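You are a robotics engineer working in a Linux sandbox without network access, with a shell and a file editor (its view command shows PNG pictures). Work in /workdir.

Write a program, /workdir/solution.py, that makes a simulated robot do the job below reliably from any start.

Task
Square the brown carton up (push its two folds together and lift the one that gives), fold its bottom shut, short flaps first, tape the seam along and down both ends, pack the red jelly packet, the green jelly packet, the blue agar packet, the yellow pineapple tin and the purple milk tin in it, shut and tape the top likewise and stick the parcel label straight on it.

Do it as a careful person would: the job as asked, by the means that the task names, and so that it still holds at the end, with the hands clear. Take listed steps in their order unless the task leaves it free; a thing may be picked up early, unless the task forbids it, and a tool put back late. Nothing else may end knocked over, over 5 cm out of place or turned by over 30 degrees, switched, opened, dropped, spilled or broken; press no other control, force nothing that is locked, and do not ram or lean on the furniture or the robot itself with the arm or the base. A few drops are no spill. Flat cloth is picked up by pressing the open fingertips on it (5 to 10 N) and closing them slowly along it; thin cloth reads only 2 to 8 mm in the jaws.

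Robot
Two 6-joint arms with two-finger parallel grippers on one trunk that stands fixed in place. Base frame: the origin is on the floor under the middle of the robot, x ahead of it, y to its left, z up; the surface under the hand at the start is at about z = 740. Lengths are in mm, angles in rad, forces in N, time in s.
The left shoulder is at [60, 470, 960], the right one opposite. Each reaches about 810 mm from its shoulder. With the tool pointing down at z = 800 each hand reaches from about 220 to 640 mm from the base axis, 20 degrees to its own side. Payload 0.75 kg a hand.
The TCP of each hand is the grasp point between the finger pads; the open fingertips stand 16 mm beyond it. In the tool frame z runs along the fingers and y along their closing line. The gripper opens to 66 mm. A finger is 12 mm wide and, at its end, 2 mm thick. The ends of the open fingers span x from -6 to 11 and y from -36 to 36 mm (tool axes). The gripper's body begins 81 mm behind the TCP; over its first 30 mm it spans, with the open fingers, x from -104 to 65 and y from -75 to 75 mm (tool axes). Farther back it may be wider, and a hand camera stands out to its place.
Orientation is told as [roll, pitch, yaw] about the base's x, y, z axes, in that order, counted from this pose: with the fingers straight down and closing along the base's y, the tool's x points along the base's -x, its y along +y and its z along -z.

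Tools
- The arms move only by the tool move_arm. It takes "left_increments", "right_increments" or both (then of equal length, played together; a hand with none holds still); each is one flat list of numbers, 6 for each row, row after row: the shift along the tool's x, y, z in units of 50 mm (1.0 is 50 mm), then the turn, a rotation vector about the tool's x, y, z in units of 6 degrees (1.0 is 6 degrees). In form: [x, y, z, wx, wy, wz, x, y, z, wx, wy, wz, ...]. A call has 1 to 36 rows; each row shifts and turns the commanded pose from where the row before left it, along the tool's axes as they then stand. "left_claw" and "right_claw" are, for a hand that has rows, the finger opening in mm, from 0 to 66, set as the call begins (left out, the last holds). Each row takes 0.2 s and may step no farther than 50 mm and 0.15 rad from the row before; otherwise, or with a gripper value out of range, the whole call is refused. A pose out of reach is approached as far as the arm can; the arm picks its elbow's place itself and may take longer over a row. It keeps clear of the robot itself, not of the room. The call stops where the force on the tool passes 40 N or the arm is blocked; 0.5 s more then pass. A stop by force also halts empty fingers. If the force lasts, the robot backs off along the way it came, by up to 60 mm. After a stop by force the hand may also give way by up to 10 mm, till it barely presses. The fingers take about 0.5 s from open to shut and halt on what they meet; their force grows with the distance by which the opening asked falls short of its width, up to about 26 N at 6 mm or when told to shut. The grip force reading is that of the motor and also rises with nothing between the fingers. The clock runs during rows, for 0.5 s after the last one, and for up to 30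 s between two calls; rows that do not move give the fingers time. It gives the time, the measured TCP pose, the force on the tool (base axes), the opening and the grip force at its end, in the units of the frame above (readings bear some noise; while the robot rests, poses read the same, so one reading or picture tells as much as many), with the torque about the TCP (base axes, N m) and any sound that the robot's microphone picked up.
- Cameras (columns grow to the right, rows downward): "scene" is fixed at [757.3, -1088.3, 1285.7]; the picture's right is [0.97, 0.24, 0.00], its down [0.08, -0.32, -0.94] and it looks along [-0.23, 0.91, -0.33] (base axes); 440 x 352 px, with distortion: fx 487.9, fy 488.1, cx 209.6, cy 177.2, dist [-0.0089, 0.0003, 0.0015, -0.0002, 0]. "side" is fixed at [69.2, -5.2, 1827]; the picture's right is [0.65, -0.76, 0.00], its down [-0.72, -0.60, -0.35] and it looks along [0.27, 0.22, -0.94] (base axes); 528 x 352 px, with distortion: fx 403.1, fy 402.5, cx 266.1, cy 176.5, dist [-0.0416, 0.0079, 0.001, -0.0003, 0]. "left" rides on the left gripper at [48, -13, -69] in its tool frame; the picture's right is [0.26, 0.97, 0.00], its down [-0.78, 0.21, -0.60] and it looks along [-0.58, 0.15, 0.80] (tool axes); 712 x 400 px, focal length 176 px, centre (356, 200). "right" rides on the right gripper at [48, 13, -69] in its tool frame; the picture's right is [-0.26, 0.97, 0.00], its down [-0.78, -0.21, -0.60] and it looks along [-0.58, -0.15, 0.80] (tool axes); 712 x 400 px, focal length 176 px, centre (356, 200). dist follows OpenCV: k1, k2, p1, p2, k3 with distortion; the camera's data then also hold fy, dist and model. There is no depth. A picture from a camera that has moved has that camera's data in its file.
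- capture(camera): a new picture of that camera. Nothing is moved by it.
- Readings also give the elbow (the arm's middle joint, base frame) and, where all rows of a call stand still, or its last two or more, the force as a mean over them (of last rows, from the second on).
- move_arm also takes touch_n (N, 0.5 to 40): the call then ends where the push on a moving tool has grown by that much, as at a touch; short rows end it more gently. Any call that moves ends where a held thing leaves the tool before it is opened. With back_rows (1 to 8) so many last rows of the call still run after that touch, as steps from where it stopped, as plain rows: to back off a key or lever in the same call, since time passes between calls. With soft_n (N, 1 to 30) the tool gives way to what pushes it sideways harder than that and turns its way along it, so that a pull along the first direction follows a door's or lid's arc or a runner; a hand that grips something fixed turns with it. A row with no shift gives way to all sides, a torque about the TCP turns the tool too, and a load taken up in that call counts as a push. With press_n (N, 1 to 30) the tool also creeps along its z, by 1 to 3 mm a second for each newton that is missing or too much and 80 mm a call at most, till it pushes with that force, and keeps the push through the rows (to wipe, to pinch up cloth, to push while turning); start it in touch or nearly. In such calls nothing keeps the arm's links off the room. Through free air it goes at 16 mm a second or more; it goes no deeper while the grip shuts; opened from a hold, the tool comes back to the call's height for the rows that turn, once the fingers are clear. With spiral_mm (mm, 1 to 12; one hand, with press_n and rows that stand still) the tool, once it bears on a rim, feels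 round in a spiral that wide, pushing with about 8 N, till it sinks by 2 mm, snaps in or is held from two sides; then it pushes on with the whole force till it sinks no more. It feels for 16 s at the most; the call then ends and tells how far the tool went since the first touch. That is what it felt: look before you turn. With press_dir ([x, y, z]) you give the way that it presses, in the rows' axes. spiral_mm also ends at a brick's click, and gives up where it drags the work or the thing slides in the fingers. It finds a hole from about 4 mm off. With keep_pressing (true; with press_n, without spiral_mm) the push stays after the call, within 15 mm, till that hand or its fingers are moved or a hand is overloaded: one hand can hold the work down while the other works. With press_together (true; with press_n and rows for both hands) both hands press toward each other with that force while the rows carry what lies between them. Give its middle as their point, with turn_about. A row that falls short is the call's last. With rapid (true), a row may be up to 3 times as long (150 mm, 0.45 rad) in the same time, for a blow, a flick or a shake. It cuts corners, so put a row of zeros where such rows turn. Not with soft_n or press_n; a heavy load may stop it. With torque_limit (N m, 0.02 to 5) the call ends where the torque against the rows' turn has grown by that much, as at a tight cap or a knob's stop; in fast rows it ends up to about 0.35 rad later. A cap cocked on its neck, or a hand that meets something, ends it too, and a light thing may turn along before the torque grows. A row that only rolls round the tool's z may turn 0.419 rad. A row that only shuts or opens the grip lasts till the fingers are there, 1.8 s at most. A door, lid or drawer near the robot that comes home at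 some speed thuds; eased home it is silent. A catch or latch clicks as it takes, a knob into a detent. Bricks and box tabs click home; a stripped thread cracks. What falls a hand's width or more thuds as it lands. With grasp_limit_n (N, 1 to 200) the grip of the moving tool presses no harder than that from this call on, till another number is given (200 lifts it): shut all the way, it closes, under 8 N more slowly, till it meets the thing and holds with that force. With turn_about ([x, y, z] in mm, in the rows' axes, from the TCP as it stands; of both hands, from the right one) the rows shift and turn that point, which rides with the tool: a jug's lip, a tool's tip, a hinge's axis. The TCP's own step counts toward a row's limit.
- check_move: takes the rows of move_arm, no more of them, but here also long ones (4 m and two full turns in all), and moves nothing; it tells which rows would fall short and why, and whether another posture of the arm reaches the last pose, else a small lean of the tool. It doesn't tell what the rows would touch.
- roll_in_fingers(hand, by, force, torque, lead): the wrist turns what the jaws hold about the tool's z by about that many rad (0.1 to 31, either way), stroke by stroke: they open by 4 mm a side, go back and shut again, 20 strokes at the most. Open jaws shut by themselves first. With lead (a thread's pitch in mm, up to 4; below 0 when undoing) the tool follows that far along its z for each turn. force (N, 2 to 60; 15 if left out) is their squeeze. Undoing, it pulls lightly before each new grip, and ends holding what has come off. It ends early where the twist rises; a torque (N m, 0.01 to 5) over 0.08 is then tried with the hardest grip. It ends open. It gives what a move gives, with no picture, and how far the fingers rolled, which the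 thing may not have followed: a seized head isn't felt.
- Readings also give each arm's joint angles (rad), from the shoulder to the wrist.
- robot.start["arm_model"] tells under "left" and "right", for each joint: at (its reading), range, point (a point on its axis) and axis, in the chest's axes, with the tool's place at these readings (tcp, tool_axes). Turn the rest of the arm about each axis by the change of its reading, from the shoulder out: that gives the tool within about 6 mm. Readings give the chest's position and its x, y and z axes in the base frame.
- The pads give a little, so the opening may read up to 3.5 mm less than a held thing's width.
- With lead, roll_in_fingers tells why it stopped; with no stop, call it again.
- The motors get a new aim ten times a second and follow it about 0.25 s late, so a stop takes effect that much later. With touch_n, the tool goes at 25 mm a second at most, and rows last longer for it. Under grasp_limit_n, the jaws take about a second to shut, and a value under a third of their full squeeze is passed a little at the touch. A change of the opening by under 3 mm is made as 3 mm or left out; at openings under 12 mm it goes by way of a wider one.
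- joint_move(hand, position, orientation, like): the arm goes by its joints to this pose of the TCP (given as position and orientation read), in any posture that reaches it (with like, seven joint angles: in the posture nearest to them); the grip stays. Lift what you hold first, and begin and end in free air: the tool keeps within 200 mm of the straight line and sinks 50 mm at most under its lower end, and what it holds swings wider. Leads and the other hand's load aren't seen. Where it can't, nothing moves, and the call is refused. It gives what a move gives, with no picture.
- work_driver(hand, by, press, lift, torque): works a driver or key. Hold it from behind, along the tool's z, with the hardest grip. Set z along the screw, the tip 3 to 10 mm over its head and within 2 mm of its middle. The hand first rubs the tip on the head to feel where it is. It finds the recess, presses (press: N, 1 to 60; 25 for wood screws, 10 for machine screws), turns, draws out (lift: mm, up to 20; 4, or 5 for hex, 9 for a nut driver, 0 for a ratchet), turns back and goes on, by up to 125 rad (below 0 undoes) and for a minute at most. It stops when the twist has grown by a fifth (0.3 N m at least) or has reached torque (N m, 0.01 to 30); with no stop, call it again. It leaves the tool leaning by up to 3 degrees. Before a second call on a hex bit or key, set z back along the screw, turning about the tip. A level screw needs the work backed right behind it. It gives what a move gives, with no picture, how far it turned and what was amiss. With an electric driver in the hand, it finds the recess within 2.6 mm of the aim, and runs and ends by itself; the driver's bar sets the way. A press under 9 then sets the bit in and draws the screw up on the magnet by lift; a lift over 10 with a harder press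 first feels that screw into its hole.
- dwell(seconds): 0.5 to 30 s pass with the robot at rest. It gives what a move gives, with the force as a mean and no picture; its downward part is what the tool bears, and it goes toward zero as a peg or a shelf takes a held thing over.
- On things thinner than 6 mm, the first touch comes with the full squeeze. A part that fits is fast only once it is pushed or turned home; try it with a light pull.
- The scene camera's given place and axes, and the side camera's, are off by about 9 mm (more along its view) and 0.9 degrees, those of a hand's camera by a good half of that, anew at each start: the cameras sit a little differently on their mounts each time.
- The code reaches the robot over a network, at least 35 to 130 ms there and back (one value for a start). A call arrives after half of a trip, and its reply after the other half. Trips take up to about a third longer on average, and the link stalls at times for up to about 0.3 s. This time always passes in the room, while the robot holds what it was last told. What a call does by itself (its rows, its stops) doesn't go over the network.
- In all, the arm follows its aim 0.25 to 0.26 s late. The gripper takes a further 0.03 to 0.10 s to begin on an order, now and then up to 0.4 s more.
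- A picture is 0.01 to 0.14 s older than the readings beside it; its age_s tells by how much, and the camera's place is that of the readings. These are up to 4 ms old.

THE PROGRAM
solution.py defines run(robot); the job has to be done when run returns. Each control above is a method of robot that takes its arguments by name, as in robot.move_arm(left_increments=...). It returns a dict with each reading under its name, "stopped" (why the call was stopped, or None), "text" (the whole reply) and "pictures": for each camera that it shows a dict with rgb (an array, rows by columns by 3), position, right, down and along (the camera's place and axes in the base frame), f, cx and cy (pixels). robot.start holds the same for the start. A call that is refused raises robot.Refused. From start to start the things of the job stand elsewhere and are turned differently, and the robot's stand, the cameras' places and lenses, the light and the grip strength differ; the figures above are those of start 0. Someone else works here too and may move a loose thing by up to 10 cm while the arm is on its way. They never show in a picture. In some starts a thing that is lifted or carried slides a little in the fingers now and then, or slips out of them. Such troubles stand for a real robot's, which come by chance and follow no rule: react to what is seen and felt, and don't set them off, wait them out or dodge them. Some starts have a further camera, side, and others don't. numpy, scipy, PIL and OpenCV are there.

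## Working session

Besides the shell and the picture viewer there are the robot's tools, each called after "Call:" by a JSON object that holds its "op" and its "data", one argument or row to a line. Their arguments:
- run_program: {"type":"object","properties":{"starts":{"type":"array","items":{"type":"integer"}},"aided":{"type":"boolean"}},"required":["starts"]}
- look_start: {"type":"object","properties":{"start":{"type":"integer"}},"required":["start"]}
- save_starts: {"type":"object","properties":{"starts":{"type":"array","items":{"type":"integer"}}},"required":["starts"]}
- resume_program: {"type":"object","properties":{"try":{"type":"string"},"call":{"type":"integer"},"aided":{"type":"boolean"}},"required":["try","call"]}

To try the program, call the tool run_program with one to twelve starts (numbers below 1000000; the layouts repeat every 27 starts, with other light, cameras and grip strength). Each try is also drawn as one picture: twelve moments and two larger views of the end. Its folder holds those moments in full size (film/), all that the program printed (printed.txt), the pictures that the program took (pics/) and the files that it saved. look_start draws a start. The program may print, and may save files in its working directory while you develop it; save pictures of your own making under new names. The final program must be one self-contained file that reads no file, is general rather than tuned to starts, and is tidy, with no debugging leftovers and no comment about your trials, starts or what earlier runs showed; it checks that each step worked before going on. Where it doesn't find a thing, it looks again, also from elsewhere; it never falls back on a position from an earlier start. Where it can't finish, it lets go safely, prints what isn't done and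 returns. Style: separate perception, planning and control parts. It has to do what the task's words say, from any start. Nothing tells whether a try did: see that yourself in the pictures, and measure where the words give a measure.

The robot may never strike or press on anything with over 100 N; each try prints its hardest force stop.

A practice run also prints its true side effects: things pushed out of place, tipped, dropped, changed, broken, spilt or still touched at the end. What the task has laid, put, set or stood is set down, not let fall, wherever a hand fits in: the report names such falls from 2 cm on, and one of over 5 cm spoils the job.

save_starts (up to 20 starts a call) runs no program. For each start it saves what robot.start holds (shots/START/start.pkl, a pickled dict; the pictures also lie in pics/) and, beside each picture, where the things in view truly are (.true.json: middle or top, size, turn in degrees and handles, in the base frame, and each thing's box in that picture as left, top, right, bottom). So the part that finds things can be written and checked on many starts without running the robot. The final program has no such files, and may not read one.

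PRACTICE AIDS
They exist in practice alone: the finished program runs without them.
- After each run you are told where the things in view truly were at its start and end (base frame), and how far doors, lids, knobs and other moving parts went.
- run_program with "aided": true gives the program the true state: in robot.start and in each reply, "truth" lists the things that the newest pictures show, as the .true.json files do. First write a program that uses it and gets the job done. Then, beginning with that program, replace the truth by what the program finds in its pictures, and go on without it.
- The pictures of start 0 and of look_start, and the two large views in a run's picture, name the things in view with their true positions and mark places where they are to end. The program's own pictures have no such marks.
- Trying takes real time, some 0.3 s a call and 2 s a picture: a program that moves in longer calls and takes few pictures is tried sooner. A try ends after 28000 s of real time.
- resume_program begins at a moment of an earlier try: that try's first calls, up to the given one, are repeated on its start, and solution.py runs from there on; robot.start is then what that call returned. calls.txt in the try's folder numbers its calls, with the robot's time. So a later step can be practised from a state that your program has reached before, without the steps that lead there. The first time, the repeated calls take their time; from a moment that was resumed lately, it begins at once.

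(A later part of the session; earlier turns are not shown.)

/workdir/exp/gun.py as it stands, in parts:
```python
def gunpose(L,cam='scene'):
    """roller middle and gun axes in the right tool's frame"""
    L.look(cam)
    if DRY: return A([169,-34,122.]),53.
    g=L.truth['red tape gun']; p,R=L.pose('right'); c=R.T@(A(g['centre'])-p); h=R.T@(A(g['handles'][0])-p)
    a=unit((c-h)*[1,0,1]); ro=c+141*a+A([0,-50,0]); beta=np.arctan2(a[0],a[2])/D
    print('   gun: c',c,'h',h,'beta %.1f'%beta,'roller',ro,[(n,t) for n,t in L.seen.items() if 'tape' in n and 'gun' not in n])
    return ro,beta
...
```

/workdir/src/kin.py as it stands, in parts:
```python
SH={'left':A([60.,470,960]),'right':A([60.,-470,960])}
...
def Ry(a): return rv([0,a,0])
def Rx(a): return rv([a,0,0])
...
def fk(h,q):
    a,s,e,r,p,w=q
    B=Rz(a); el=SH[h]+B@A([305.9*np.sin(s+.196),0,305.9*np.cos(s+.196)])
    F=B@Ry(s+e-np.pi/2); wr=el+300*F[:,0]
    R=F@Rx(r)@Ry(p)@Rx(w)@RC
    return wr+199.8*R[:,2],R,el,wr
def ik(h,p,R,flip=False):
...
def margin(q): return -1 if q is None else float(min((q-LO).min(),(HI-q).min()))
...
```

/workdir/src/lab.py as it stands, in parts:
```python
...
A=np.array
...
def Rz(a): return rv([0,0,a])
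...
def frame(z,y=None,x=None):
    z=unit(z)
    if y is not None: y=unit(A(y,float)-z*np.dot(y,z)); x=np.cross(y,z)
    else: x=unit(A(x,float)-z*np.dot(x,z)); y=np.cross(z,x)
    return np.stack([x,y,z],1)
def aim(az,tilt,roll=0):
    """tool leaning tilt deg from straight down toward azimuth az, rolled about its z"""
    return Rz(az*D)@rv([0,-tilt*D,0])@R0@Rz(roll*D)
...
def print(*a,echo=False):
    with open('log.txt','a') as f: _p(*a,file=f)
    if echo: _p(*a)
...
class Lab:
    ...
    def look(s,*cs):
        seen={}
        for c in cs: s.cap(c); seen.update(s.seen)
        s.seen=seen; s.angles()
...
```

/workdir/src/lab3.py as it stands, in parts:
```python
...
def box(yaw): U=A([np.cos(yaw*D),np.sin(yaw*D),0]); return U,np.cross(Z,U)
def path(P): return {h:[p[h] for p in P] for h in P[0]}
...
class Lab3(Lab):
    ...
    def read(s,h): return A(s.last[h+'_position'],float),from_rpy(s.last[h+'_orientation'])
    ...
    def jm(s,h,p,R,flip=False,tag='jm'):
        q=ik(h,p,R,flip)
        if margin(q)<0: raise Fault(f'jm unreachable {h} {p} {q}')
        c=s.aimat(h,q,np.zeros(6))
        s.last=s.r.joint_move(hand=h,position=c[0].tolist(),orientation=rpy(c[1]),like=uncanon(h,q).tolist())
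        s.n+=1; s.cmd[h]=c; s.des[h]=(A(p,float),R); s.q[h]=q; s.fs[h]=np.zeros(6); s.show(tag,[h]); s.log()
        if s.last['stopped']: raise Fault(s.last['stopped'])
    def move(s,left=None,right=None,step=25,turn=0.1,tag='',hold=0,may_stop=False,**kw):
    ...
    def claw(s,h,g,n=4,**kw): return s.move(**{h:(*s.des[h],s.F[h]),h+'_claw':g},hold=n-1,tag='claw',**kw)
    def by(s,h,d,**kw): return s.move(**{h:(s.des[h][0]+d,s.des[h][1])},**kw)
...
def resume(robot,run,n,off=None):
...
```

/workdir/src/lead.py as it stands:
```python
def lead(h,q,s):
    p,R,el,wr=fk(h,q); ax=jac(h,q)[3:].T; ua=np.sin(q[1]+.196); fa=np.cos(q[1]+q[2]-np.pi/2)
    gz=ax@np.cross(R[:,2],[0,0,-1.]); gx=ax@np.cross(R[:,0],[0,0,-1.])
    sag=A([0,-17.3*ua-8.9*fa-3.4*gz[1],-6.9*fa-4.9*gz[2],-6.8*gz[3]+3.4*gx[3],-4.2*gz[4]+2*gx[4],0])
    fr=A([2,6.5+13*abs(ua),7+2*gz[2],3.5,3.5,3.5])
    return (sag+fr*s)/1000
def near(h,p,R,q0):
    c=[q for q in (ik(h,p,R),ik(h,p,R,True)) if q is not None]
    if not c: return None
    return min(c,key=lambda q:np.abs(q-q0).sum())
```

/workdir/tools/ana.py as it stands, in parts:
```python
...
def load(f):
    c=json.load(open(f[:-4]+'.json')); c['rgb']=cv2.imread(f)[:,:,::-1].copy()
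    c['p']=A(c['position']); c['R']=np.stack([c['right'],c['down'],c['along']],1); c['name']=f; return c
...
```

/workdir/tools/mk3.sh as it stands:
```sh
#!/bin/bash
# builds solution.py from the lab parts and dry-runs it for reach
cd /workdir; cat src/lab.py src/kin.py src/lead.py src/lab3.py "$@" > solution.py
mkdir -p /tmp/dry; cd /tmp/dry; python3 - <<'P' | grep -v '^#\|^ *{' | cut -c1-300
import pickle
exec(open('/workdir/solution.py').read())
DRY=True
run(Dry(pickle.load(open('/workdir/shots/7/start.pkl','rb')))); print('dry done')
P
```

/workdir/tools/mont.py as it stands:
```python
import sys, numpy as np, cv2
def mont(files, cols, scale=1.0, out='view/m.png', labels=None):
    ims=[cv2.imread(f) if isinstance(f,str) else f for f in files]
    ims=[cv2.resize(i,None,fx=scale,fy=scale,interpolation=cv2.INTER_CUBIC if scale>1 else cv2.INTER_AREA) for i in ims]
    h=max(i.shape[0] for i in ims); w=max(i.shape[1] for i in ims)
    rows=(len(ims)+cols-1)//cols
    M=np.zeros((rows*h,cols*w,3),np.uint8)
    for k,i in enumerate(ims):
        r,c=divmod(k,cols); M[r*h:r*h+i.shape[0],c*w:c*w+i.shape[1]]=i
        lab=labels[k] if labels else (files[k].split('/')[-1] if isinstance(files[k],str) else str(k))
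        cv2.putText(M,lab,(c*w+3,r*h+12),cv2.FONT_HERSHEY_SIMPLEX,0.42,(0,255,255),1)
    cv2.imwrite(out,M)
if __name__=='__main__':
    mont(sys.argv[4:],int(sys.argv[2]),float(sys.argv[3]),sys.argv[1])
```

```bash
cd /workdir; for f in e2 e4 e8 t4 f9 g8 g18; do echo "=== $f"; cat exp/$f.py; done; cat tools/lg2.sh tools/vs.py tools/ana.py; cat /tmp/fl.py
```

```text
=== e2
def run(robot):
    L=resume(robot,8,5)
    yaw=-96.; O=A([440,-13,740.]); U=A([np.cos(yaw*D),np.sin(yaw*D),0]); W=A([0,0,1.]); V=np.cross(W,U)
    P=lambda u,v,w: O+u*U+v*V+w*W
    RL=aim(yaw,15); RR=aim(yaw+180,10)
    for d in (3,6,9):
        L.move(left=(P(-114+d,0,19),RL),right=(P(254-d,0,21),RR),step=4)
    L.look('left','right')
    for th in (6,12,20,35,50):
        t=th*D; c=150*np.cos(t); s=150*np.sin(t)
        L.move(left=(P(-105,0,19),aim(yaw,15+max(0,th-20))),right=(P(105+c-12,0,19+s),aim(yaw+180,10+th*.5)),step=6,tag=f'th{th}')
        L.look('scene')
    for th in (70,90,105):
        t=th*D; c=140*np.cos(t); s=140*np.sin(t)
        L.move(left=(P(-118,0,19),aim(yaw,45)),right=(P(105+c+5,0,s+15),aim(yaw+180,45)),step=8,tag=f'th{th}')
        L.look('scene')
    L.move(right=(P(180,0,160),aim(yaw+180,45)),step=5)
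    L.look('scene','side')
    L.wait(5)
    L.look('scene','side')
=== e4
def run(robot):
    L=resume(robot,9,21)
    yaw=-96.; O=A([440,-13,740.]); U=A([np.cos(yaw*D),np.sin(yaw*D),0]); W=A([0,0,1.]); V=np.cross(W,U)
    P=lambda u,v,w: O+u*U+v*V+w*W
    p,R=L.des['right']; tip=p+R@A([-5,0,14])
    def at(tip,tilt): R=aim(yaw+180,tilt); return (tip-R@A([-5,0,14]),R)
    L.move(right=[at(tip,t) for t in (30,15,0)],turn=.06); L.look('scene')
    for th in (80,90,96):
        t=th*D
        L.move(right=at(P(105+135*np.cos(t)-8,0,135*np.sin(t)),0),step=6); L.look('scene')
    L.wait(10); L.look('scene')
    for th in (80,65,45):
        t=th*D
        L.move(right=at(P(105+135*np.cos(t)+8,0,135*np.sin(t)),0),step=6); L.look('scene')
    L.by('right',U*40); L.look('scene')
    L.wait(10); L.look('scene')
=== e8
def run(robot):
    L=resume(robot,15,26)
    yaw=-96.; O=A([440,-13,740.]); U=A([np.cos(yaw*D),np.sin(yaw*D),0]); W=A([0,0,1.]); V=np.cross(W,U)
    P=lambda u,v,w: O+u*U+v*V+w*W
    def lt(u,w,tilt): R=aim(yaw,tilt); return (P(u,0,w)-R@A([-6,0,16]),R)
    def rt(u,w,tilt): R=aim(yaw+180,tilt); return (P(u,0,w)-R@A([-5,0,14]),R)
    for d in (8,18,30,40,46):
        L.move(left=lt(105-208*np.cos(d*D),12+208*np.sin(d*D),45+min(20,d)),right=rt(100,135,d*.7),step=8,tag=str(d)); L.look('scene')
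    L.move(left=lt(-30,160,65),step=4); L.look('scene')
    for u,w in ((-60,140),(-80,115),(-95,90),(-105,70),(-115,60),(-135,60)):
        L.move(left=lt(u,w,60),right=rt(103,130,30),step=5); L.look('scene')
    L.move(right=rt(140,140,30)); L.look('scene')
=== t4
Z=A([0,0,1.])
def box(yaw): U=A([np.cos(yaw*D),np.sin(yaw*D),0]); return U,np.cross(Z,U)
def path(P): return {h:[p[h] for p in P] for h in SH}
def run(robot):
    L=resume(robot,22,53)
    U,V=box(-95); C0=A([443,22,740.])+10*U+78*Z
    def hands(C,yaw,a,t0=60,back=0,half=105):
        U,V=box(yaw); R=aim(yaw+90,t0-a); G=C+rv(-a*D*U)@(-102*V)
        return {h:(G-s*half*U-back*R[:,2],R) for h,s in (('left',1),('right',-1))}
    L.move(**path([hands(C0+Z*130-V*50,-95,0,30),hands(C0,-95,0,55,45),hands(C0,-95,0,60,25)]),left_claw=40,right_claw=40)
    L.move(**hands(C0,-95,0),step=10)
    L.move(**hands(C0,-95,0),left_claw=0,right_claw=0,hold=5,grasp_limit_n=12); L.look('scene')
    C1=A([392,-5,740+121.])
    def at(a):
        k=a/90; c=C0*(1-k)+C1*k; c[2]=740+121*np.sin(a*D)+77*np.cos(a*D)+15
        return hands(c,-95+10*k,a)
    L.move(**path([at(a) for a in range(0,91,10)]),step=15); L.look('scene')
    L.move(**hands(C1-Z*2,-85,90),step=5); L.look('scene')
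    L.move(**hands(C1,-85,90),left_claw=20,right_claw=20,hold=4); L.look('scene')
    L.move(**path([hands(C1,-85,90,t) for t in (80,100,110)])); L.look('scene')
    L.move(**hands(C1,-85,90,110),left_claw=0,right_claw=0,hold=5); L.look('scene')
    C2=A([410,0,861.])
    L.move(**path([hands(C1+Z*8,-85,90,110),hands(C2+Z*8,-60,90,110),hands(C2-Z*2,-60,90,110)]),step=10); L.look('scene')
    L.move(**hands(C2,-60,90,110),left_claw=30,right_claw=30,hold=4); L.look('scene')
    L.move(**hands(C2+Z*45,-60,90,110)); L.look('scene','left','right')
=== f9
DRY=False
def job(robot):
    L=resume(robot,24,66)
    def hands(C,yaw,a,t0=60,back=0,half=107):
        U,V=box(yaw); R=aim(yaw+90,t0-a); G=C+rv(-a*D*U)@(-102*V)
        return {h:(G-s*half*U-back*R[:,2],R) for h,s in (('left',1),('right',-1))}
    C1=A([396,0,861.]); C2=A([402,-10,861.]); yaw=-50
    L.move(**path([hands(C1+Z*8,-85,90,110),hands(C2+Z*8,-68,90,118),hands(C2+Z*8,yaw,90,118),hands(C2-Z*2,yaw,90,118)]),step=10)
    L.move(**hands(C2,yaw,90,118),left_claw=30,right_claw=30,hold=4)
    L.move(**hands(C2+Z*40,yaw,90,118))
    def where():
        L.look('scene')
        if DRY: return A([415,0,0.]),-50,*box(-50)
        t=L.truth['brown carton']; U,V=box(t['yaw']); C=A([*t['centre'][:2],0])+76.5*V; print(C,t['yaw']); return C,t['yaw'],U,V
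    C,yaw,U,V=where()
    def ft(u,z,v=22,tilt=18):
        R=aim(yaw+90,tilt)
        return {h:(C-s*u*U+v*V+z*Z-R@A([0,0,16]),R) for h,s in (('left',1),('right',-1))}
    L.move(**path([ft(156,995,10,25),ft(156,950)]),left_claw=66,right_claw=66)
    L.move(**path([ft(135,945),ft(108,935),ft(100,915),ft(101,878)]),step=10)
    L.move(**ft(103,878),left_claw=0,right_claw=0,grasp_limit_n=12,hold=10)
    L.move(**ft(103,878),left_claw=50,right_claw=50,hold=3)
    L.move(**path([ft(99,930),ft(120,1000,10,25)]),step=15)
    C,yaw,U,V=where()
    def tip(u,v,z,az,tilt,F=(0,0)): R=aim(az,tilt); return (C+u*U+v*V+z*Z-R@A([0,0,16]),R,F[0]*V+F[1]*Z)
    lt=lambda u,v,z,F=(0,0):tip(u,v,z,-90,45,F)
    rt=lambda u,v,z,F=(0,0):tip(u,v,z,90,45,F)
    L.move(left=[lt(-80,50,1020),lt(-20,100,1005),lt(0,100,964)],right=[rt(80,-50,1020),rt(20,-100,1005),rt(0,-100,964)],left_claw=4,right_claw=4); L.look('scene')
    for ph in (0,12,30,50,70,90):
        r=58; t=7; v=76.5-r*np.sin(ph*D)+t*np.cos(ph*D); z=906+r*np.cos(ph*D)+t*np.sin(ph*D)
        f=np.interp(ph,[0,12,88],[1,3.5,6]); c,s=f*np.cos(ph*D),-f*np.sin(ph*D)
        L.move(left=lt(0,v,z,(-c,s)),right=rt(0,-v,z,(c,s)),step=6,tag=str(ph))
        if ph in(12,50,90): L.look('scene')
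    L.wait(5)
    L.move(left=[lt(0,30,950),lt(-20,30,1000)],right=[rt(0,-30,950),rt(60,-120,1020)],step=10)
    C,yaw,U,V=where()
    L.move(left=[lt(40,0,985)],left_claw=62)
    L.move(left=[lt(40,0,950,(0,-3)),lt(40,0,912,(0,-15))],step=6); L.look('scene','left')
=== g8
DRY=False
def job(robot):
    L=resume(robot,33,94)
    C=A([422,8,0.]); yaw=-52; U,V=box(yaw)
    def tip(u,v,z,az,tilt,F=(0,0)): R=aim(az,tilt); return (C+u*U+v*V+z*Z-R@A([0,0,16]),R,F[0]*V+F[1]*Z)
    L.move(left=[tip(40,0,918,-90,45,(0,-4)),tip(30,0,918,-108,50,(0,-4)),tip(30,0,914,-108,50,(0,-16))],step=4,turn=.05,left_claw=66)
    G=A([460,-365,740.]); a,b=box(10); G=G-17*b
    R=aim(10,0); p=G-90*a+33*Z
    L.move(right=[((380,-330,1000),aim(30,10)),(p+120*Z,R),(p+40*Z,R)],right_claw=50); L.move(right=(p,R),step=10)
    L.claw('right',0,n=8,grasp_limit_n=200)
    L.load['right']=2
    def piv(x,z,pitch,d=13): R=aim(10,pitch); return (G+x*a+z*Z-R@A([0,0,d]),R)
    L.move(right=[piv(153-243*np.cos(t*D)-t*.6,243*np.sin(t*D)+20*np.cos(t*D),0) for t in (15,30,45,60,75)],step=15)
    L.load['right']=4
    L.move(right=[piv(0,275,0),piv(-60,275,-36)]); gunpose(L)
    L.load['right']=2
    L.move(right=[piv(-153+243*np.cos(t*D)-25*np.sin(t*D),243*np.sin(t*D)+33*np.cos(t*D),-36*(t/70)**2) for t in (68,55,40,25,12,0)],step=15); gunpose(L)
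    L.load['right']=0
    L.claw('right',50,n=4); gunpose(L)
    L.move(right=piv(58,21,0,0),step=10); L.claw('right',0,n=8); gunpose(L)
    L.load['right']=2
    L.move(right=[piv(-153+211*np.cos(t*D)-13*np.sin(t*D),211*np.sin(t*D)+17*np.cos(t*D),max(0,t-45),3) for t in (15,30,45,60,75,90)],step=15)
    L.load['right']=4
    L.move(right=[piv(-100,260,45,3)]); gunpose(L); L.look('right')
=== g18
DRY=False
def job(robot):
    L=resume(robot,44,114)
    C=A([422,8,0.]); yaw=-52; U,V=box(yaw)
    at,lk=stroke(L,C,yaw)
    def tip(u,v,z,az,tilt,F=(0,0)): R=aim(az,tilt); return (C+u*U+v*V+z*Z-R@A([0,0,16]),R,F[0]*V+F[1]*Z)
    L.move(left=[tip(30,0,914,-114,55,(0,-18))],turn=.04)
    L.move(right=at(-123,852,0,v=-4),step=5)
    L.move(right=at(-121,852,-3,fu=11,v=-7),step=5,hold=3); lk('scene')
    L.move(right=[at(-121,903,0,fu=11,v=-7)],step=6); lk('scene')
    L.move(right=[at(-122,905,5,fu=2),at(-122,932,8,fu=2),at(-85,932,8,fu=3)],step=6); lk('scene')
    L.move(right=[at(-85,921,8,fz=-14,fu=2)],step=4,hold=2); lk('scene')
    L.move(left=[tip(30,0,918,-114,55),tip(30,15,960,-114,55),tip(-10,110,1000,-100,55)],step=10); lk('scene','left')
    L.move(right=at(0,921,15,fz=-13,fu=2.5),step=7); lk('scene')
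    L.move(right=at(96,921,45,fz=-9,fu=2.5),step=7); lk('scene','left')
    L.move(left=[tip(-35,0,970,-75,45),tip(-35,0,925,-75,45)],step=15)
    L.move(left=[tip(-35,0,914,-75,45,(0,-4)),tip(-35,0,912,-75,45,(0,-20))],step=4); lk('scene')
    L.move(right=[at(100,922,58,fu=3),at(138,922,62,fu=3),at(138,898,66,fu=1,fz=-2)],step=5); lk('scene')
    L.move(right=[at(121,896,68,fu=-8,fz=-1)],step=5); lk('scene')
    L.move(right=at(121,851,68,fu=-8,fz=-2),step=5); lk('scene')
    L.move(right=at(121,853,34,fu=-5),step=5,turn=.05); lk('scene')
    L.move(right=[at(160,853,40),at(200,950,30,v=-100)],step=15); lk('scene')
    L.move(left=[tip(-35,0,918,-75,45),tip(-35,0,980,-75,45),tip(-150,0,990,-60,40)],left_claw=66); lk('left','scene')
#!/bin/bash
/workdir/tools/lg.sh | cut -c1-300 | sed -e 's/box .*T/T/' -e 's/\(T -\?[0-9]*\.[0-9][0-9]\)[0-9]*/\1/'
import cv2,sys,glob,numpy as np
sys.path.insert(0,'/workdir/tools')
from mont import mont
# usage: vs.py run cam last cols scale [x0 y0 x1 y1]
a=sys.argv; d=sorted(glob.glob(f'/workdir/runs/{int(a[1]):03d}_*'))[0]
fs=sorted(glob.glob(f'{d}/pics/*{a[2]}.png'))[-int(a[3]):]
c=[int(x) for x in a[6:10]] or [0,0,999,999]
mont([cv2.imread(f)[c[1]:c[3],c[0]:c[2]] for f in fs],int(a[4]),float(a[5]),'/workdir/view/a.png',[f.split('/')[-1][:3] for f in fs])
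import sys,glob,cv2
exec(open('/workdir/src/lab.py').read()); exec(open('/workdir/src/kin.py').read())
from scipy.ndimage import map_coordinates, gaussian_filter
from scipy.optimize import least_squares
sys.path.insert(0,'/workdir/tools')
from mont import mont
def rundir(r,s=None): return sorted(glob.glob(f'/workdir/runs/{r:03d}_start{"*" if s is None else s}'))[0]
def states(d):
    f=open(d+'/state.pkl','rb'); out=[]
    while True:
        try: out.append(pickle.load(f))
        except EOFError: return out
def load(f):
    c=json.load(open(f[:-4]+'.json')); c['rgb']=cv2.imread(f)[:,:,::-1].copy()
    c['p']=A(c['position']); c['R']=np.stack([c['right'],c['down'],c['along']],1); c['name']=f; return c
def proj(c,X,p=None,R=None):
    p=c['p'] if p is None else p; R=c['R'] if R is None else R
    Y=(np.asarray(X,float)-p)@R; z=np.maximum(Y[...,2],1e-3); x=Y[...,0]/z; y=Y[...,1]/z
    if 'dist' in c:
        k1,k2,p1,p2,k3=c['dist']; r=np.minimum(x*x+y*y,2); s=1+k1*r+k2*r*r
        x,y=x*s+2*p1*x*y+p2*(r+2*x*x),y*s+p1*(r+2*y*y)+2*p2*x*y
    return np.stack([c['cx']-.5+c['f']*x,c['cy']-.5+c.get('fy',c['f'])*y],-1)
def truth(s):
    T={}
    for f in glob.glob(f'/workdir/shots/{s%27}/pics/*.true.json'):
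        for t in json.load(open(f))['things']: T[t['name']]=t
    return T
def carton_frame(T):
    # least squares over the parts' known offsets
    K={'brown carton':(0,0),'brown carton inside':(0,-39.5),'brown carton back wall':(150.7,0),'brown carton right wall':(180.5,0),'brown carton left wall':(-30,0),'brown carton back bottom flap':(150.7,-83.7),'brown carton back top flap':(150.7,83.7),'brown carton front bottom flap':(0,-83.7),'brown carton front top flap':(0,83.7),'brown carton left bottom flap':(-30,-80),'brown carton right bottom flap':(180.5,-80),'brown carton left top flap':(-30,80)}
    a=A([K[n] for n in K if n in T]); b=A([T[n].get('centre',T[n].get('top'))[:2] for n in K if n in T])
    a0=a-a.mean(0); b0=b-b.mean(0); th=np.arctan2((a0[:,0]*b0[:,1]-a0[:,1]*b0[:,0]).sum(),(a0*b0).sum())
    R=Rz(th); return np.r_[b.mean(0)-R[:2,:2]@a.mean(0),740],R
exec(open('/workdir/src/lab.py').read()); exec(open('/workdir/src/kin.py').read())
Z=A([0,0,1.])
def box(yaw): U=A([np.cos(yaw*D),np.sin(yaw*D),0]); return U,np.cross(Z,U)
def hands(C,z,yaw,roll,down,out=0):
    U,V=box(yaw); o={}
    for h,s in (('left',1),('right',-1)):
        R=rv(s*down*D*V)@rv(roll*D*U)@frame(s*U,x=-Z)
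        o[h]=(A([*C,z])-s*(108.75+out)*U-R@A([0,0,16]),R)
    return o
def near(h,p,R,q0):
    c=[q for q in (ik(h,p,R),ik(h,p,R,True)) if q is not None]
    w=lambda q:q0+(q-q0+np.pi)%(2*np.pi)-np.pi
    return min([w(q) for q in c],key=lambda q:np.abs(q-q0).sum())
for r0,r1 in ((180,0),(-180,0),(0,180),(0,-180)):
  for dm,ym in ((0,-85),(30,-85),(35,-60),(35,-46)):
    P=[((405,5),861,-46,r0,35),((405,5),910,-46,r0,35),((405,5),910,ym,r0,dm),((405,5),910,ym,r1,dm),((405,5),910,-46,r1,35),((405,5),795,-46,r1,35)]
    for h in SH:
      for fl in (False,True):
        q=ik(h,*hands(*P[0])[h],fl); Q=[q]
        for a,b in zip(P,P[1:]):
            for k in np.linspace(0,1,19)[1:]:
                x=[A(i)*(1-k)+A(j)*k for i,j in zip(a,b)]; q=near(h,*hands(*x)[h],q); Q.append(q)
        Q=A(Q); m=min(margin(q) for q in Q)
        if m>0: print(r0,r1,dm,ym,h,fl,'margin %.2f minq5 %.2f maxstep %.2f'%(m,np.abs(Q[:,4]).min(),np.abs(np.diff(Q,axis=0)).max()),np.round(Q[0],2).tolist(),np.round(Q[-1],2).tolist())
```

View /workdir/start0/pics/000_scene.png

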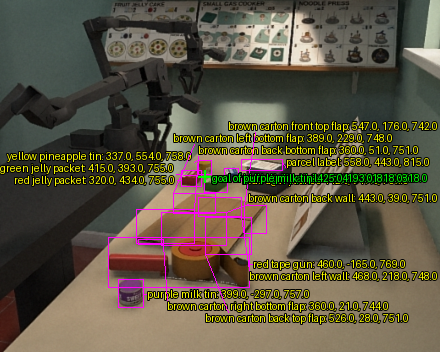

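View /workdir/start0/pics/000_side.png

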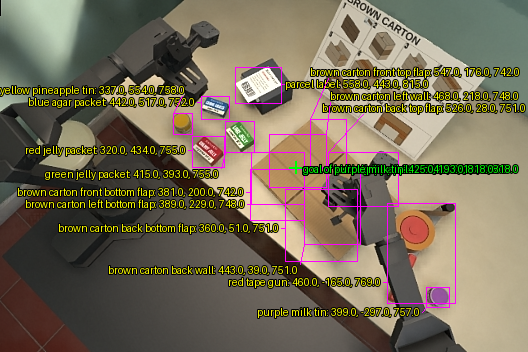

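```bash
cd /workdir; cat > /tmp/fl.py <<'E'
exec(open('/workdir/src/lab.py').read()); exec(open('/workdir/src/kin.py').read())
Z=A([0,0,1.])
def hand(h,phi,cx,cy,z,yaw,roll,sw,out=0):
    s=1 if h=='left' else -1
    B=Rz(yaw*D)@Rx(roll*D); R=B@Rx(phi*D)@frame([s,0,0],x=Z)@Ry(sw*D)
    return A([cx,cy,z])-s*(108.75+out)*B[:,0]-R@A([0,0,16]),R
def near(h,p,R,q0):
    c=[q for q in (ik(h,p,R),ik(h,p,R,True)) if q is not None]
    if not c: return None
    w=lambda q:q0+(q-q0+np.pi)%(2*np.pi)-np.pi
    return min([w(q) for q in c],key=lambda q:np.abs(q-q0).sum())
for h in SH:
  res=[]
  for dr in (180,-180):
   for phi in range(-180,180,15):
    for sw in (-45,-35,35,45):
        p,R=hand(h,phi,405,5,861,-46,0,sw)
        if R[2,2]>-.3: continue
        P=[(405,5,861,-46,0,sw,40),(405,5,861,-46,0,sw,0),(405,5,910,-46,0,sw,0),(420,5,920,-88,0,sw*.5,0),(420,5,920,-88,dr/2,0,0),(420,5,920,-88,dr,-sw*.5,0),(405,5,880,-46,dr,-sw,0),(405,5,788,-46,dr,-sw,0),(405,5,788,-46,dr,-sw,40)]
        for fl in (False,True):
            q=ik(h,*hand(h,phi,*P[0]),fl); Q=[q]
            if q is None: continue
            for a,b in zip(P,P[1:]):
                for k in np.linspace(0,1,9)[1:]:
                    q=near(h,*hand(h,phi,*(A(a)*(1-k)+A(b)*k)),q)
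                    if q is None: break
                    Q.append(q)
                if q is None: break
            if q is None: continue
            Q=A(Q); m=min(margin(q) for q in Q); w=max(np.linalg.norm(fk(h,q)[3]-SH[h]) for q in Q)
            if m>.05 and w<580: res.append((np.abs(np.diff(Q,axis=0)).max(),dr,phi,sw,fl,m,np.abs(Q[:,4]).min(),w,np.round(R[:,2],2).tolist(),np.round(Q[0,3:],1).tolist(),np.round(Q[-1,3:],1).tolist()))
  for dr in (180,-180):
    for r in sorted([r for r in res if r[1]==dr],key=lambda r:-min(r[6],r[5]*2))[:6]: print(h,'step %.2f dr %d phi %d sw %d %s m %.2f q5 %.2f w %d'%r[:8],*r[8:])
E
time python3 /tmp/fl.py
```

```text
left step 0.26 dr 180 phi -60 sw -45 False m 0.52 q5 0.89 w 448 [0.05, -0.93, -0.35] [-2.1, 1.0, -1.5] [-2.2, 1.1, 1.8]
left step 0.37 dr 180 phi 60 sw -45 True m 0.44 q5 0.82 w 387 [0.93, -0.08, -0.35] [-1.6, -1.2, -1.4] [-1.5, -1.2, 1.5]
left step 0.26 dr 180 phi 120 sw 45 True m 0.33 q5 0.89 w 448 [0.05, -0.93, -0.35] [1.1, -1.0, -1.5] [1.0, -1.1, 1.8]
left step 0.25 dr 180 phi -45 sw -35 False m 0.45 q5 0.66 w 422 [0.28, -0.87, -0.41] [-2.5, 0.9, -1.1] [-2.6, 1.1, 2.2]
left step 0.25 dr 180 phi 135 sw 35 True m 0.40 q5 0.66 w 422 [0.28, -0.87, -0.41] [0.6, -0.9, -1.1] [0.5, -1.1, 2.2]
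left step 0.27 dr 180 phi -45 sw -45 False m 0.55 q5 0.63 w 436 [0.13, -0.86, -0.5] [-2.1, 0.7, -1.4] [-2.3, 0.9, 2.0]
left step 0.26 dr -180 phi 120 sw 45 False m 0.52 q5 0.89 w 448 [0.05, -0.93, -0.35] [-2.1, 1.0, 1.6] [-2.2, 1.1, -1.3]
left step 0.37 dr -180 phi -120 sw 45 True m 0.44 q5 0.82 w 387 [0.93, -0.08, -0.35] [-1.6, -1.2, 1.7] [-1.5, -1.2, -1.6]
left step 0.26 dr -180 phi -60 sw -45 True m 0.33 q5 0.89 w 448 [0.05, -0.93, -0.35] [1.1, -1.0, 1.6] [1.0, -1.1, -1.3]
left step 0.25 dr -180 phi -45 sw -35 True m 0.40 q5 0.66 w 422 [0.28, -0.87, -0.41] [0.6, -0.9, 2.0] [0.5, -1.1, -0.9]
left step 0.25 dr -180 phi 135 sw 35 False m 0.45 q5 0.66 w 422 [0.28, -0.87, -0.41] [-2.5, 0.9, 2.0] [-2.6, 1.1, -0.9]
left step 0.27 dr -180 phi -45 sw -45 True m 0.38 q5 0.63 w 436 [0.13, -0.86, -0.5] [1.0, -0.7, 1.7] [0.9, -0.9, -1.2]
right step 0.32 dr 180 phi -165 sw 45 True m 0.12 q5 0.94 w 576 [-0.36, 0.64, -0.68] [-2.3, -1.5, 1.0] [-2.3, -1.4, -2.3]
right step 0.32 dr 180 phi 15 sw -45 False m 0.12 q5 0.94 w 576 [-0.36, 0.64, -0.68] [0.8, 1.5, 1.0] [0.8, 1.4, -2.3]
right step 0.31 dr 180 phi -150 sw 45 True m 0.11 q5 0.90 w 541 [-0.24, 0.75, -0.61] [-2.2, -1.3, 0.6] [-2.1, -1.2, -2.7]
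right step 0.31 dr 180 phi 30 sw -45 False m 0.11 q5 0.90 w 541 [-0.24, 0.75, -0.61] [1.0, 1.3, 0.6] [1.0, 1.2, -2.7]
right step 0.27 dr 180 phi -150 sw 35 True m 0.06 q5 1.01 w 566 [-0.36, 0.79, -0.5] [-2.1, -1.4, 0.6] [-2.1, -1.4, -2.6]
right step 0.27 dr 180 phi 30 sw -35 False m 0.06 q5 1.01 w 566 [-0.36, 0.79, -0.5] [1.1, 1.4, 0.6] [1.1, 1.4, -2.6]
right step 0.30 dr -180 phi -120 sw 45 True m 0.13 q5 0.98 w 497 [-0.05, 0.93, -0.35] [-1.7, -1.1, -0.2] [-1.6, -1.1, 2.8]
right step 0.30 dr -180 phi 60 sw -45 False m 0.13 q5 0.98 w 497 [-0.05, 0.93, -0.35] [1.5, 1.1, -0.2] [1.5, 1.1, 2.8]
right step 0.32 dr -180 phi -165 sw 45 False m 0.12 q5 0.94 w 576 [-0.36, 0.64, -0.68] [0.8, 1.5, -2.2] [0.8, 1.4, 0.9]
right step 0.32 dr -180 phi 15 sw -45 True m 0.12 q5 0.94 w 576 [-0.36, 0.64, -0.68] [-2.3, -1.5, -2.2] [-2.3, -1.4, 0.9]
right step 0.31 dr -180 phi -150 sw 45 False m 0.11 q5 0.90 w 541 [-0.24, 0.75, -0.61] [1.0, 1.3, -2.5] [1.0, 1.2, 0.5]
right step 0.31 dr -180 phi 30 sw -45 True m 0.11 q5 0.90 w 541 [-0.24, 0.75, -0.61] [-2.2, -1.3, -2.5] [-2.1, -1.2, 0.5]
real	0m2.957s
user	0m2.865s
sys	0m0.089s
```

```bash
cd /workdir; cat > exp/h1.py <<'E'
DRY=False
def job(robot):
    L=resume(robot,53,148); L.load['right']=4; L.com['right']=A([56,10,37.])
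    G=A([460,-345,740.]); a,b=box(10); G=G-17*b
    def piv(x,z,pitch,d=-5): R=aim(10,pitch); return (G+x*a+z*Z-R@A([0,0,d]),R)
    L.move(left=((330,260,1020),aim(-60,30)),right=[piv(-141,260,53),piv(-141,232,53)])
    L.load['right']=2
    L.move(right=[piv(-141+211*np.cos(t*D),12+211*np.sin(t*D)+14*np.cos(t*D),max(0,t-37)) for t in (88,75,60,45,30,15,5,1)],step=15); gunpose(L)
    L.load['right']=0
    L.claw('right',55,n=4); L.by('right',Z*150); gunpose(L)
    def hands(cx,cy,z,yaw,roll,sw,out=0,f=0):
        o={}
        for h,s,phi,w in (('left',1,-45,-35),('right',-1,30,-43)):
            B=Rz(yaw*D)@Rx(roll*D); R=B@Rx(phi*D)@frame([s,0,0],x=Z)@Ry(sw*w*D)
            o[h]=(A([cx,cy,z])-s*(108.75+out)*B[:,0]-R@A([0,0,16]),R,s*f*B[:,0])
        return o
    x,y,yaw=420.5,7,-52
    for h in SH: L.jm(h,*hands(x,y,900,yaw,0,1,50)[h][:2])
    L.move(**path([hands(x,y,861,yaw,0,1,25),hands(x,y,861,yaw,0,1,6)]),left_claw=60,right_claw=60,step=10)
    L.move(**hands(x,y,861,yaw,0,1,4,8),hold=2); L.look('scene')
    L.move(**path([hands(x,y,910,yaw,0,1,4,8),hands(420,5,920,-88,0,.5,2,8)]),step=15); L.look('scene')
    L.move(**path([hands(420,5,920,-88,r,.5-r/180,2,8) for r in range(15,91,15)])); L.look('scene')
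    L.move(**path([hands(420,5,920,-88,r,.5-r/180,2,8) for r in range(105,181,15)])); L.look('scene')
    L.move(**path([hands(405,5,880,-46,180,-1,4,8),hands(405,5,800,-46,180,-1,4,8)]),step=15); L.look('scene')
    L.move(**hands(405,5,785,-46,180,-1,4,8),step=5)
    L.move(**path([hands(405,5,785,-46,180,-1,4,0),hands(405,5,790,-46,180,-1,30,0)]),step=5); L.look('scene')
E
tools/mk3.sh exp/gun.py exp/h1.py
```

```text
dry done
```

Call:
{"op": "resume_program", "data": {
  "try": "053",
  "call": 148,
  "aided": true
}}

```text
refused: try: one of 042_start7, 043_start7, 044_start7, 045_start7, 046_start7, 047_start7, 048_start7, 049_start7, 050_start7, 051_start7, 052_start7, 053_start7
```

Call:
{"op": "resume_program", "data": {
  "try": "053_start7",
  "call": 148,
  "aided": true
}}

```text
start 7: the program ran to its end; ended at 259 s after 18 calls; force stops 1, the hardest at 45 N; side effects: pc carton right is still touched; pc carton front bottom is still touched; picture: runs/054_start7/film.png
truly, at the start (base frame, mm): brown carton middle [440.0, -13.0, 742.0], turned -96.0 degrees; red jelly packet middle [299.0, 198.0, 755.0], turned -99.0 degrees; brown carton inside top [401.0, -9.0, 818.0], turned -96.0 degrees; green jelly packet middle [414.0, 221.0, 755.0], turned -92.0 degrees; blue agar packet middle [407.0, 323.0, 752.0], turned -88.0 degrees; yellow pineapple tin middle [320.0, 332.0, 758.0], turned -97.0 degrees; purple milk tin middle [369.0, -496.0, 757.0], turned -90.0 degrees; parcel label middle [583.0, 287.0, 815.0], turned -105.0 degrees; brown carton back bottom flap middle [341.0, -153.0, 751.0], turned to 0.0 degrees (shut 90.0, open 0.0); brown carton front bottom flap middle [357.0, -4.0, 742.0], turned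 to 0.0 degrees (shut 90.0, open 0.0); brown carton left bottom flap middle [364.0, 26.0, 748.0], turned to 0.0 degrees (shut 90.0, open 0.0); brown carton back wall middle [425.0, -162.0, 751.0], turned to 178.0 degrees (shut 90.0, open 0.0); brown carton right bottom flap middle [342.0, -183.0, 744.0], turned to -0.0 degrees (shut 90.0, open 0.0); brown carton left wall middle [444.0, 17.0, 748.0], turned to 2.0 degrees (shut 90.0, open 0.0); brown carton right wall middle [421.0, -192.0, 744.0], turned to 2.0 degrees (shut 90.0, open 0.0); brown carton back top flap middle [508.0, -171.0, 751.0], turned to 0.0 degrees (shut 90.0, open 0.0)
truly, at the end (base frame, mm): brown carton middle [405.0, 19.0, 857.0], turned -72.0 degrees; red jelly packet middle [299.0, 198.0, 755.0], turned -99.0 degrees; brown carton inside top [476.0, 41.0, 900.0], turned -72.0 degrees; green jelly packet middle [414.0, 221.0, 755.0], turned -92.0 degrees; blue agar packet middle [407.0, 323.0, 752.0], turned -88.0 degrees; yellow pineapple tin middle [320.0, 332.0, 758.0], turned -97.0 degrees; purple milk tin middle [369.0, -496.0, 757.0], turned -90.0 degrees; parcel label middle [583.0, 287.0, 815.0], turned -105.0 degrees; brown carton right bottom flap middle [498.0, -25.0, 902.0], turned to 91.4 degrees (shut 90.0, open 0.0); brown carton right wall middle [511.0, -61.0, 861.0], turned to 89.0 degrees (shut 90.0, open 0.0); brown carton left bottom flap middle [456.0, 106.0, 901.0], turned to 92.1 degrees (shut 90.0, open 0.0); brown carton front bottom flap middle [439.0, 30.0, 904.0], turned to 90.4 degrees (shut 90.0, open 0.0); brown carton left wall middle [446.0, 143.0, 861.0], turned to 89.0 degrees (shut 90.0, open 0.0); brown carton right top flap middle [514.0, -59.0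, 781.0], turned to 0.9 degrees (shut 90.0, open 0.0); brown carton back bottom flap middle [514.0, 51.0, 908.0], turned to 90.3 degrees (shut 90.0, open 0.0); brown carton back wall middle [552.0, 63.0, 864.0], turned to 91.0 degrees (shut 90.0, open 0.0)
truly, parts that move: brown carton back bottom flap turns from 90 (shut) to 0 (open) degrees: 0 at the start, 0 to 90.5 on the way, 90.3 at the end; brown carton front bottom flap turns from 90 (shut) to 0 (open) degrees: 0 at the start, 0 to 90.6 on the way, 90.4 at the end; brown carton left bottom flap turns from 90 (shut) to 0 (open) degrees: 0 at the start, 0 to 94 on the way, 92.1 at the end; brown carton back wall turns from 90 (shut) to 0 (open) degrees: 178 at the start, 91 to 178 on the way, 91 at the end; brown carton right bottom flap turns from 90 (shut) to 0 (open) degrees: -0 at the start, -0 to 92.8 on the way, 91.4 at the end; brown carton left wall turns from 90 (shut) to 0 (open) degrees: 2 at the start, 2 to 89 on the way, 89 at the end; brown carton right wall turns from 90 (shut) to 0 (open) degrees: 2 at the start, 2 to 89 on the way, 89 at the end; brown carton back top flap turns from 90 (shut) to 0 (open) degrees: 0 at the start, 0 to 0.2 on the way, 0.2 at the end
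FAULT stopped in row 11 (left hand): the force on the tool passed its limit at 45 N (the readings are from after the stop); the commanded pose is now the measured one
```

```bash
cd /workdir; cat tools/lg.sh; tools/lg.sh | cut -c1-260; python3 tools/vs.py 54 scene 4 4 0.8
```

```text
#!/bin/bash
d=$(ls -d /workdir/runs/* | tail -1); cat $d/log.txt | sed -e 's/ q=\[[^]]*\]//' -e 's/ er=\[[^]]*\]//' -e "s/'//g" -e 's/ bottom flap/B/g' -e 's/ top flap/T/g' -e 's/ wall/W/g' -e 's/\.0\b//g' -e 's/  */ /g' -e 's/brown carton/C/g' -e 's/red tape gun/G/' -e 's/[a-z]*[BT]: -\?0\(\.[0-9]\)\?\(, \|}\)//g' -e 's/backW: [0-9.]*, \(.*\(leftW\|rightW\)\)/\1/' -e 's/leftW: [0-9.]*, \(.*rightW\)/\1/'
#149 l p=[ 329 258 1019] e=[-0.8 -1.6 -1.1] F=[ 4 -3 0] g=66/0 
#149 r p=[ 327 -386 968] e=[-0.6 -0.2 -1.4] F=[-1 1 -1] g=22/27 
#150 r p=[ 533 -350 769] e=[ 0.7 -0.9 4.3] F=[-8 -2 4] g=22/27 
 {backB: 90.4, leftB: 93.5, rightW: 89} [(C, [360, -40, 861], -52, 90), (G, [462, -347, 769], -169, 180)]
 gun: c [68.7 16.2 -0.8] h [-24.9 -0. 0.4] beta 90.7 roller [209.7 -33.8 -2.6] []
#152 claw r p=[ 535 -350 767] e=[ 2.6 -0.4 2.6] F=[-5 -2 2] g=55/0 
#153 r p=[ 531 -351 918] e=[-1.2 -1.5 3. ] F=[ 1 -1 -4] g=55/0 
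 {backB: 90.4, frontB: 90.5, leftB: 93.5, rightW: 89} [(C, [360, -40, 861], -52, 90), (G, [464, -347, 767], -169, 176)]
 gun: c [ 67.5 14.6 149.6] h [-25. -1.9 157.1] beta 94.6 roller [208. -35.4 138.3] []
#155 jm l p=[322 145 914] e=[ 2.3 -1.8 7.2] F=[2 0 3] g=66/0 
#156 jm r p=[ 520 -132 916] e=[-1.2 -0.8 6.2] F=[-9 -4 1] g=55/0 
#157 l p=[347 112 868] e=[0.2 0.5 0.2] F=[-5 5 2] g=60/0 
#157 r p=[495 -97 872] e=[ 0.5 -0.9 1.2] F=[12 4 -4] g=60/0 
#158 l p=[349 110 868] e=[ 0.8 -0.2 0.9] F=[-12 12 4] g=60/0 
#158 r p=[495 -98 871] e=[ 2.5 -3.7 0.7] F=[10 -6 -4] g=60/0 
 {backB: 90.4, frontB: 90.5, leftB: 93.3, rightB: 92.3, rightW: 89} [(C, [362, -41, 861], -51, 90)]
#160 l p=[420 129 923] e=[ 0.8 -1.6 -0.3] F=[-5 7 1] g=60/0 
#160 r p=[ 412 -112 925] e=[-9.8 8.3 -0.1] F=[ 5 -3 -5] g=60/1 
 {backB: 90.4, frontB: 90.5, leftB: 92.9, rightB: 91.9, rightW: 89} [(C, [322, 33, 863], -105, 86)]
#162 l p=[410 119 945] e=[ -5.2 -12.6 25. ] F=[-7 5 24] g=58/0 
#162 r p=[ 415 -112 919] e=[-9.4 9.6 -0.9] F=[-6 -6 3] g=60/0 
 {backB: 90.4, frontB: 90.4, leftB: 92.6, rightB: 91.7, rightW: 89} [(C, [349, 33, 858], -101, 90)]
#164 l p=[406 112 942] e=[-12.8 -19.2 18.7] F=[1 0 6] g=58/0 
#164 r p=[ 409 -106 929] e=[-12.7 14.3 3.7] F=[ 7 3 -4] g=60/0 
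 {backB: 90.3, frontB: 90.4, leftB: 92.3, rightB: 91.5, rightW: 89} [(C, [399, 19, 859], -104, 90)]
#166 l p=[360 98 939] e=[ 37.9 -1.8 132.1] F=[-1 0 -1] g=60/0 stopped in row 11 (left hand): the force on the tool passed its limit at 45 N (the reading
#166 r p=[481 -73 903] e=[-6.5 15. 93.6] F=[3 1 0] g=61/2 stopped in row 11 (left hand): the force on the tool passed its limit at 45 N (the reading
FAULT stopped in row 11 (left hand): the force on the tool passed its limit at 45 N (the readings are from after the stop); the commanded pose is now the measured one
```

View /workdir/view/a.png

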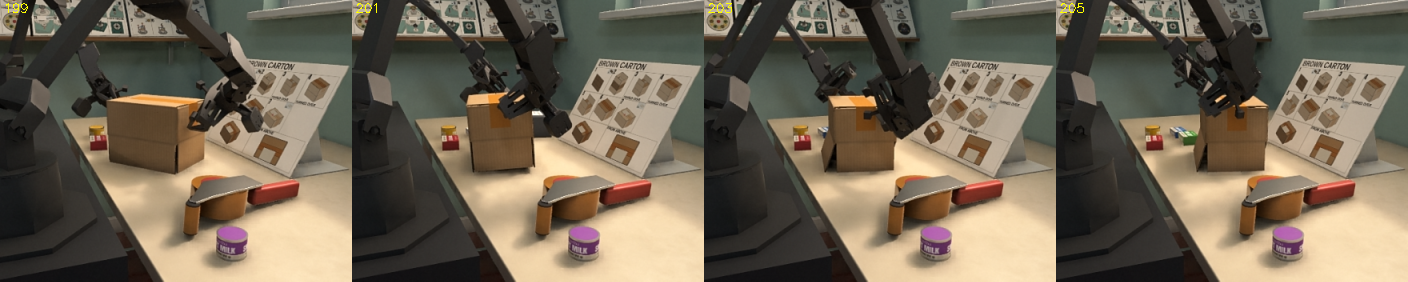

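```bash
cd /workdir; python3 - <<'E'
import cv2
a=cv2.imread('runs/054_start7/pics/199_scene.png')[70:240,90:340]
b=cv2.imread('runs/054_start7/pics/201_scene.png')[70:240,90:340]
import numpy as np
cv2.imwrite('view/a.png',cv2.resize(np.hstack([a,b]),None,fx=2.6,fy=2.6,interpolation=cv2.INTER_CUBIC))
E
```

```text
(no output)
```

View /workdir/view/a.png

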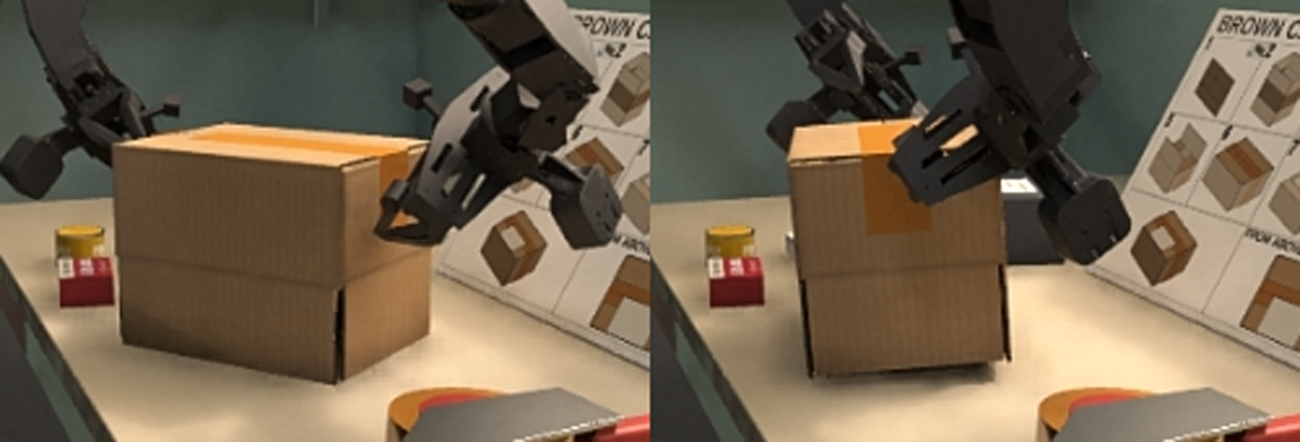

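```bash
cd /workdir; cat > exp/h2.py <<'E'
DRY=False
def job(robot):
    L=resume(robot,54,157)
    def hands(cx,cy,z,yaw,roll,sw,out=0,f=0):
        o={}
        for h,s,phi,w in (('left',1,-45,-35),('right',-1,30,-43)):
            B=Rz(yaw*D)@Rx(roll*D); R=B@Rx(phi*D)@frame([s,0,0],x=Z)@Ry(sw*w*D)
            o[h]=(A([cx,cy,z])-s*(108.75+out)*B[:,0]-R@A([0,0,16]),R,s*f*B[:,0])
        return o
    x,y,yaw=420.5,7,-52; F=13
    L.move(**hands(x,y,861,yaw,0,1,4,F),hold=2); L.look('scene','left','right')
    for z in (875,890,915):
        L.move(**hands(x,y,z,yaw,0,1,4,F),step=5); L.look('scene')
    for yw,sw in ((-62,.85),(-75,.7),(-88,.5)):
        L.move(**hands(x,y,915,yw,0,sw,3,F),step=8); L.look('scene')
    L.look('left','right')
E
tools/mk3.sh exp/gun.py exp/h2.py
```

```text
dry done
```

Call:
{"op": "resume_program", "data": {
  "try": "054_start7",
  "call": 157,
  "aided": true
}}

```text
start 7: the program ran to its end; ended at 254 s after 18 calls; force stops 0; side effects: pc carton right is still touched; pc carton left is still touched; picture: runs/055_start7/film.png
truly, at the start (base frame, mm): brown carton middle [440.0, -13.0, 742.0], turned -96.0 degrees; red jelly packet middle [299.0, 198.0, 755.0], turned -99.0 degrees; brown carton inside top [401.0, -9.0, 818.0], turned -96.0 degrees; green jelly packet middle [414.0, 221.0, 755.0], turned -92.0 degrees; blue agar packet middle [407.0, 323.0, 752.0], turned -88.0 degrees; yellow pineapple tin middle [320.0, 332.0, 758.0], turned -97.0 degrees; purple milk tin middle [369.0, -496.0, 757.0], turned -90.0 degrees; parcel label middle [583.0, 287.0, 815.0], turned -105.0 degrees; brown carton back bottom flap middle [341.0, -153.0, 751.0], turned to 0.0 degrees (shut 90.0, open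 0.0); brown carton front bottom flap middle [357.0, -4.0, 742.0], turned to 0.0 degrees (shut 90.0, open 0.0); brown carton left bottom flap middle [364.0, 26.0, 748.0], turned to 0.0 degrees (shut 90.0, open 0.0); brown carton back wall middle [425.0, -162.0, 751.0], turned to 178.0 degrees (shut 90.0, open 0.0); brown carton right bottom flap middle [342.0, -183.0, 744.0], turned to -0.0 degrees (shut 90.0, open 0.0); brown carton left wall middle [444.0, 17.0, 748.0], turned to 2.0 degrees (shut 90.0, open 0.0); brown carton right wall middle [421.0, -192.0, 744.0], turned to 2.0 degrees (shut 90.0, open 0.0); brown carton back top flap middle [508.0, -171.0, 751.0], turned to 0.0 degrees (shut 90.0, open 0.0)
truly, at the end (base frame, mm): brown carton middle [334.0, 38.0, 863.0], turned -108.0 degrees; red jelly packet middle [299.0, 198.0, 755.0], turned -99.0 degrees; brown carton inside top [407.0, 15.0, 904.0], turned -108.0 degrees; blue agar packet middle [407.0, 323.0, 752.0], turned -88.0 degrees; yellow pineapple tin middle [320.0, 332.0, 758.0], turned -97.0 degrees; purple milk tin middle [369.0, -496.0, 757.0], turned -90.0 degrees; parcel label middle [583.0, 287.0, 815.0], turned -105.0 degrees; brown carton left bottom flap middle [426.0, 79.0, 905.0], turned to 92.0 degrees (shut 90.0, open 0.0); brown carton left wall middle [440.0, 115.0, 865.0], turned to 89.0 degrees (shut 90.0, open 0.0); brown carton right bottom flap middle [386.0, -52.0, 905.0], turned to 91.3 degrees (shut 90.0, open 0.0); brown carton right wall middle [375.0, -89.0, 864.0], turned to 89.0 degrees (shut 90.0, open 0.0); brown carton back bottom flap middle [443.0, 1.0, 911.0], turned to 90.3 degrees (shut 90.0, open 0.0); brown carton front bottom flap middle [370.0,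 26.0, 909.0], turned to 90.4 degrees (shut 90.0, open 0.0); brown carton back wall middle [480.0, -11.0, 866.0], turned to 91.0 degrees (shut 90.0, open 0.0); brown carton left top flap middle [441.0, 115.0, 785.0], turned to -0.0 degrees (shut 90.0, open 0.0); brown carton right top flap middle [377.0, -89.0, 784.0], turned to 0.0 degrees (shut 90.0, open 0.0)
truly, parts that move: brown carton back bottom flap turns from 90 (shut) to 0 (open) degrees: 0 at the start, 0 to 90.4 on the way, 90.3 at the end; brown carton front bottom flap turns from 90 (shut) to 0 (open) degrees: 0 at the start, 0 to 90.5 on the way, 90.4 at the end; brown carton left bottom flap turns from 90 (shut) to 0 (open) degrees: 0 at the start, 0 to 93.5 on the way, 92 at the end; brown carton back wall turns from 90 (shut) to 0 (open) degrees: 178 at the start, 91 to 178 on the way, 91 at the end; brown carton right bottom flap turns from 90 (shut) to 0 (open) degrees: -0 at the start, -0 to 92.5 on the way, 91.3 at the end; brown carton left wall turns from 90 (shut) to 0 (open) degrees: 2 at the start, 2 to 89 on the way, 89 at the end; brown carton right wall turns from 90 (shut) to 0 (open) degrees: 2 at the start, 2 to 89 on the way, 89 at the end; brown carton back top flap turns from 90 (shut) to 0 (open) degrees: 0 at the start, 0 to 0.2 on the way, 0.2 at the end
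```

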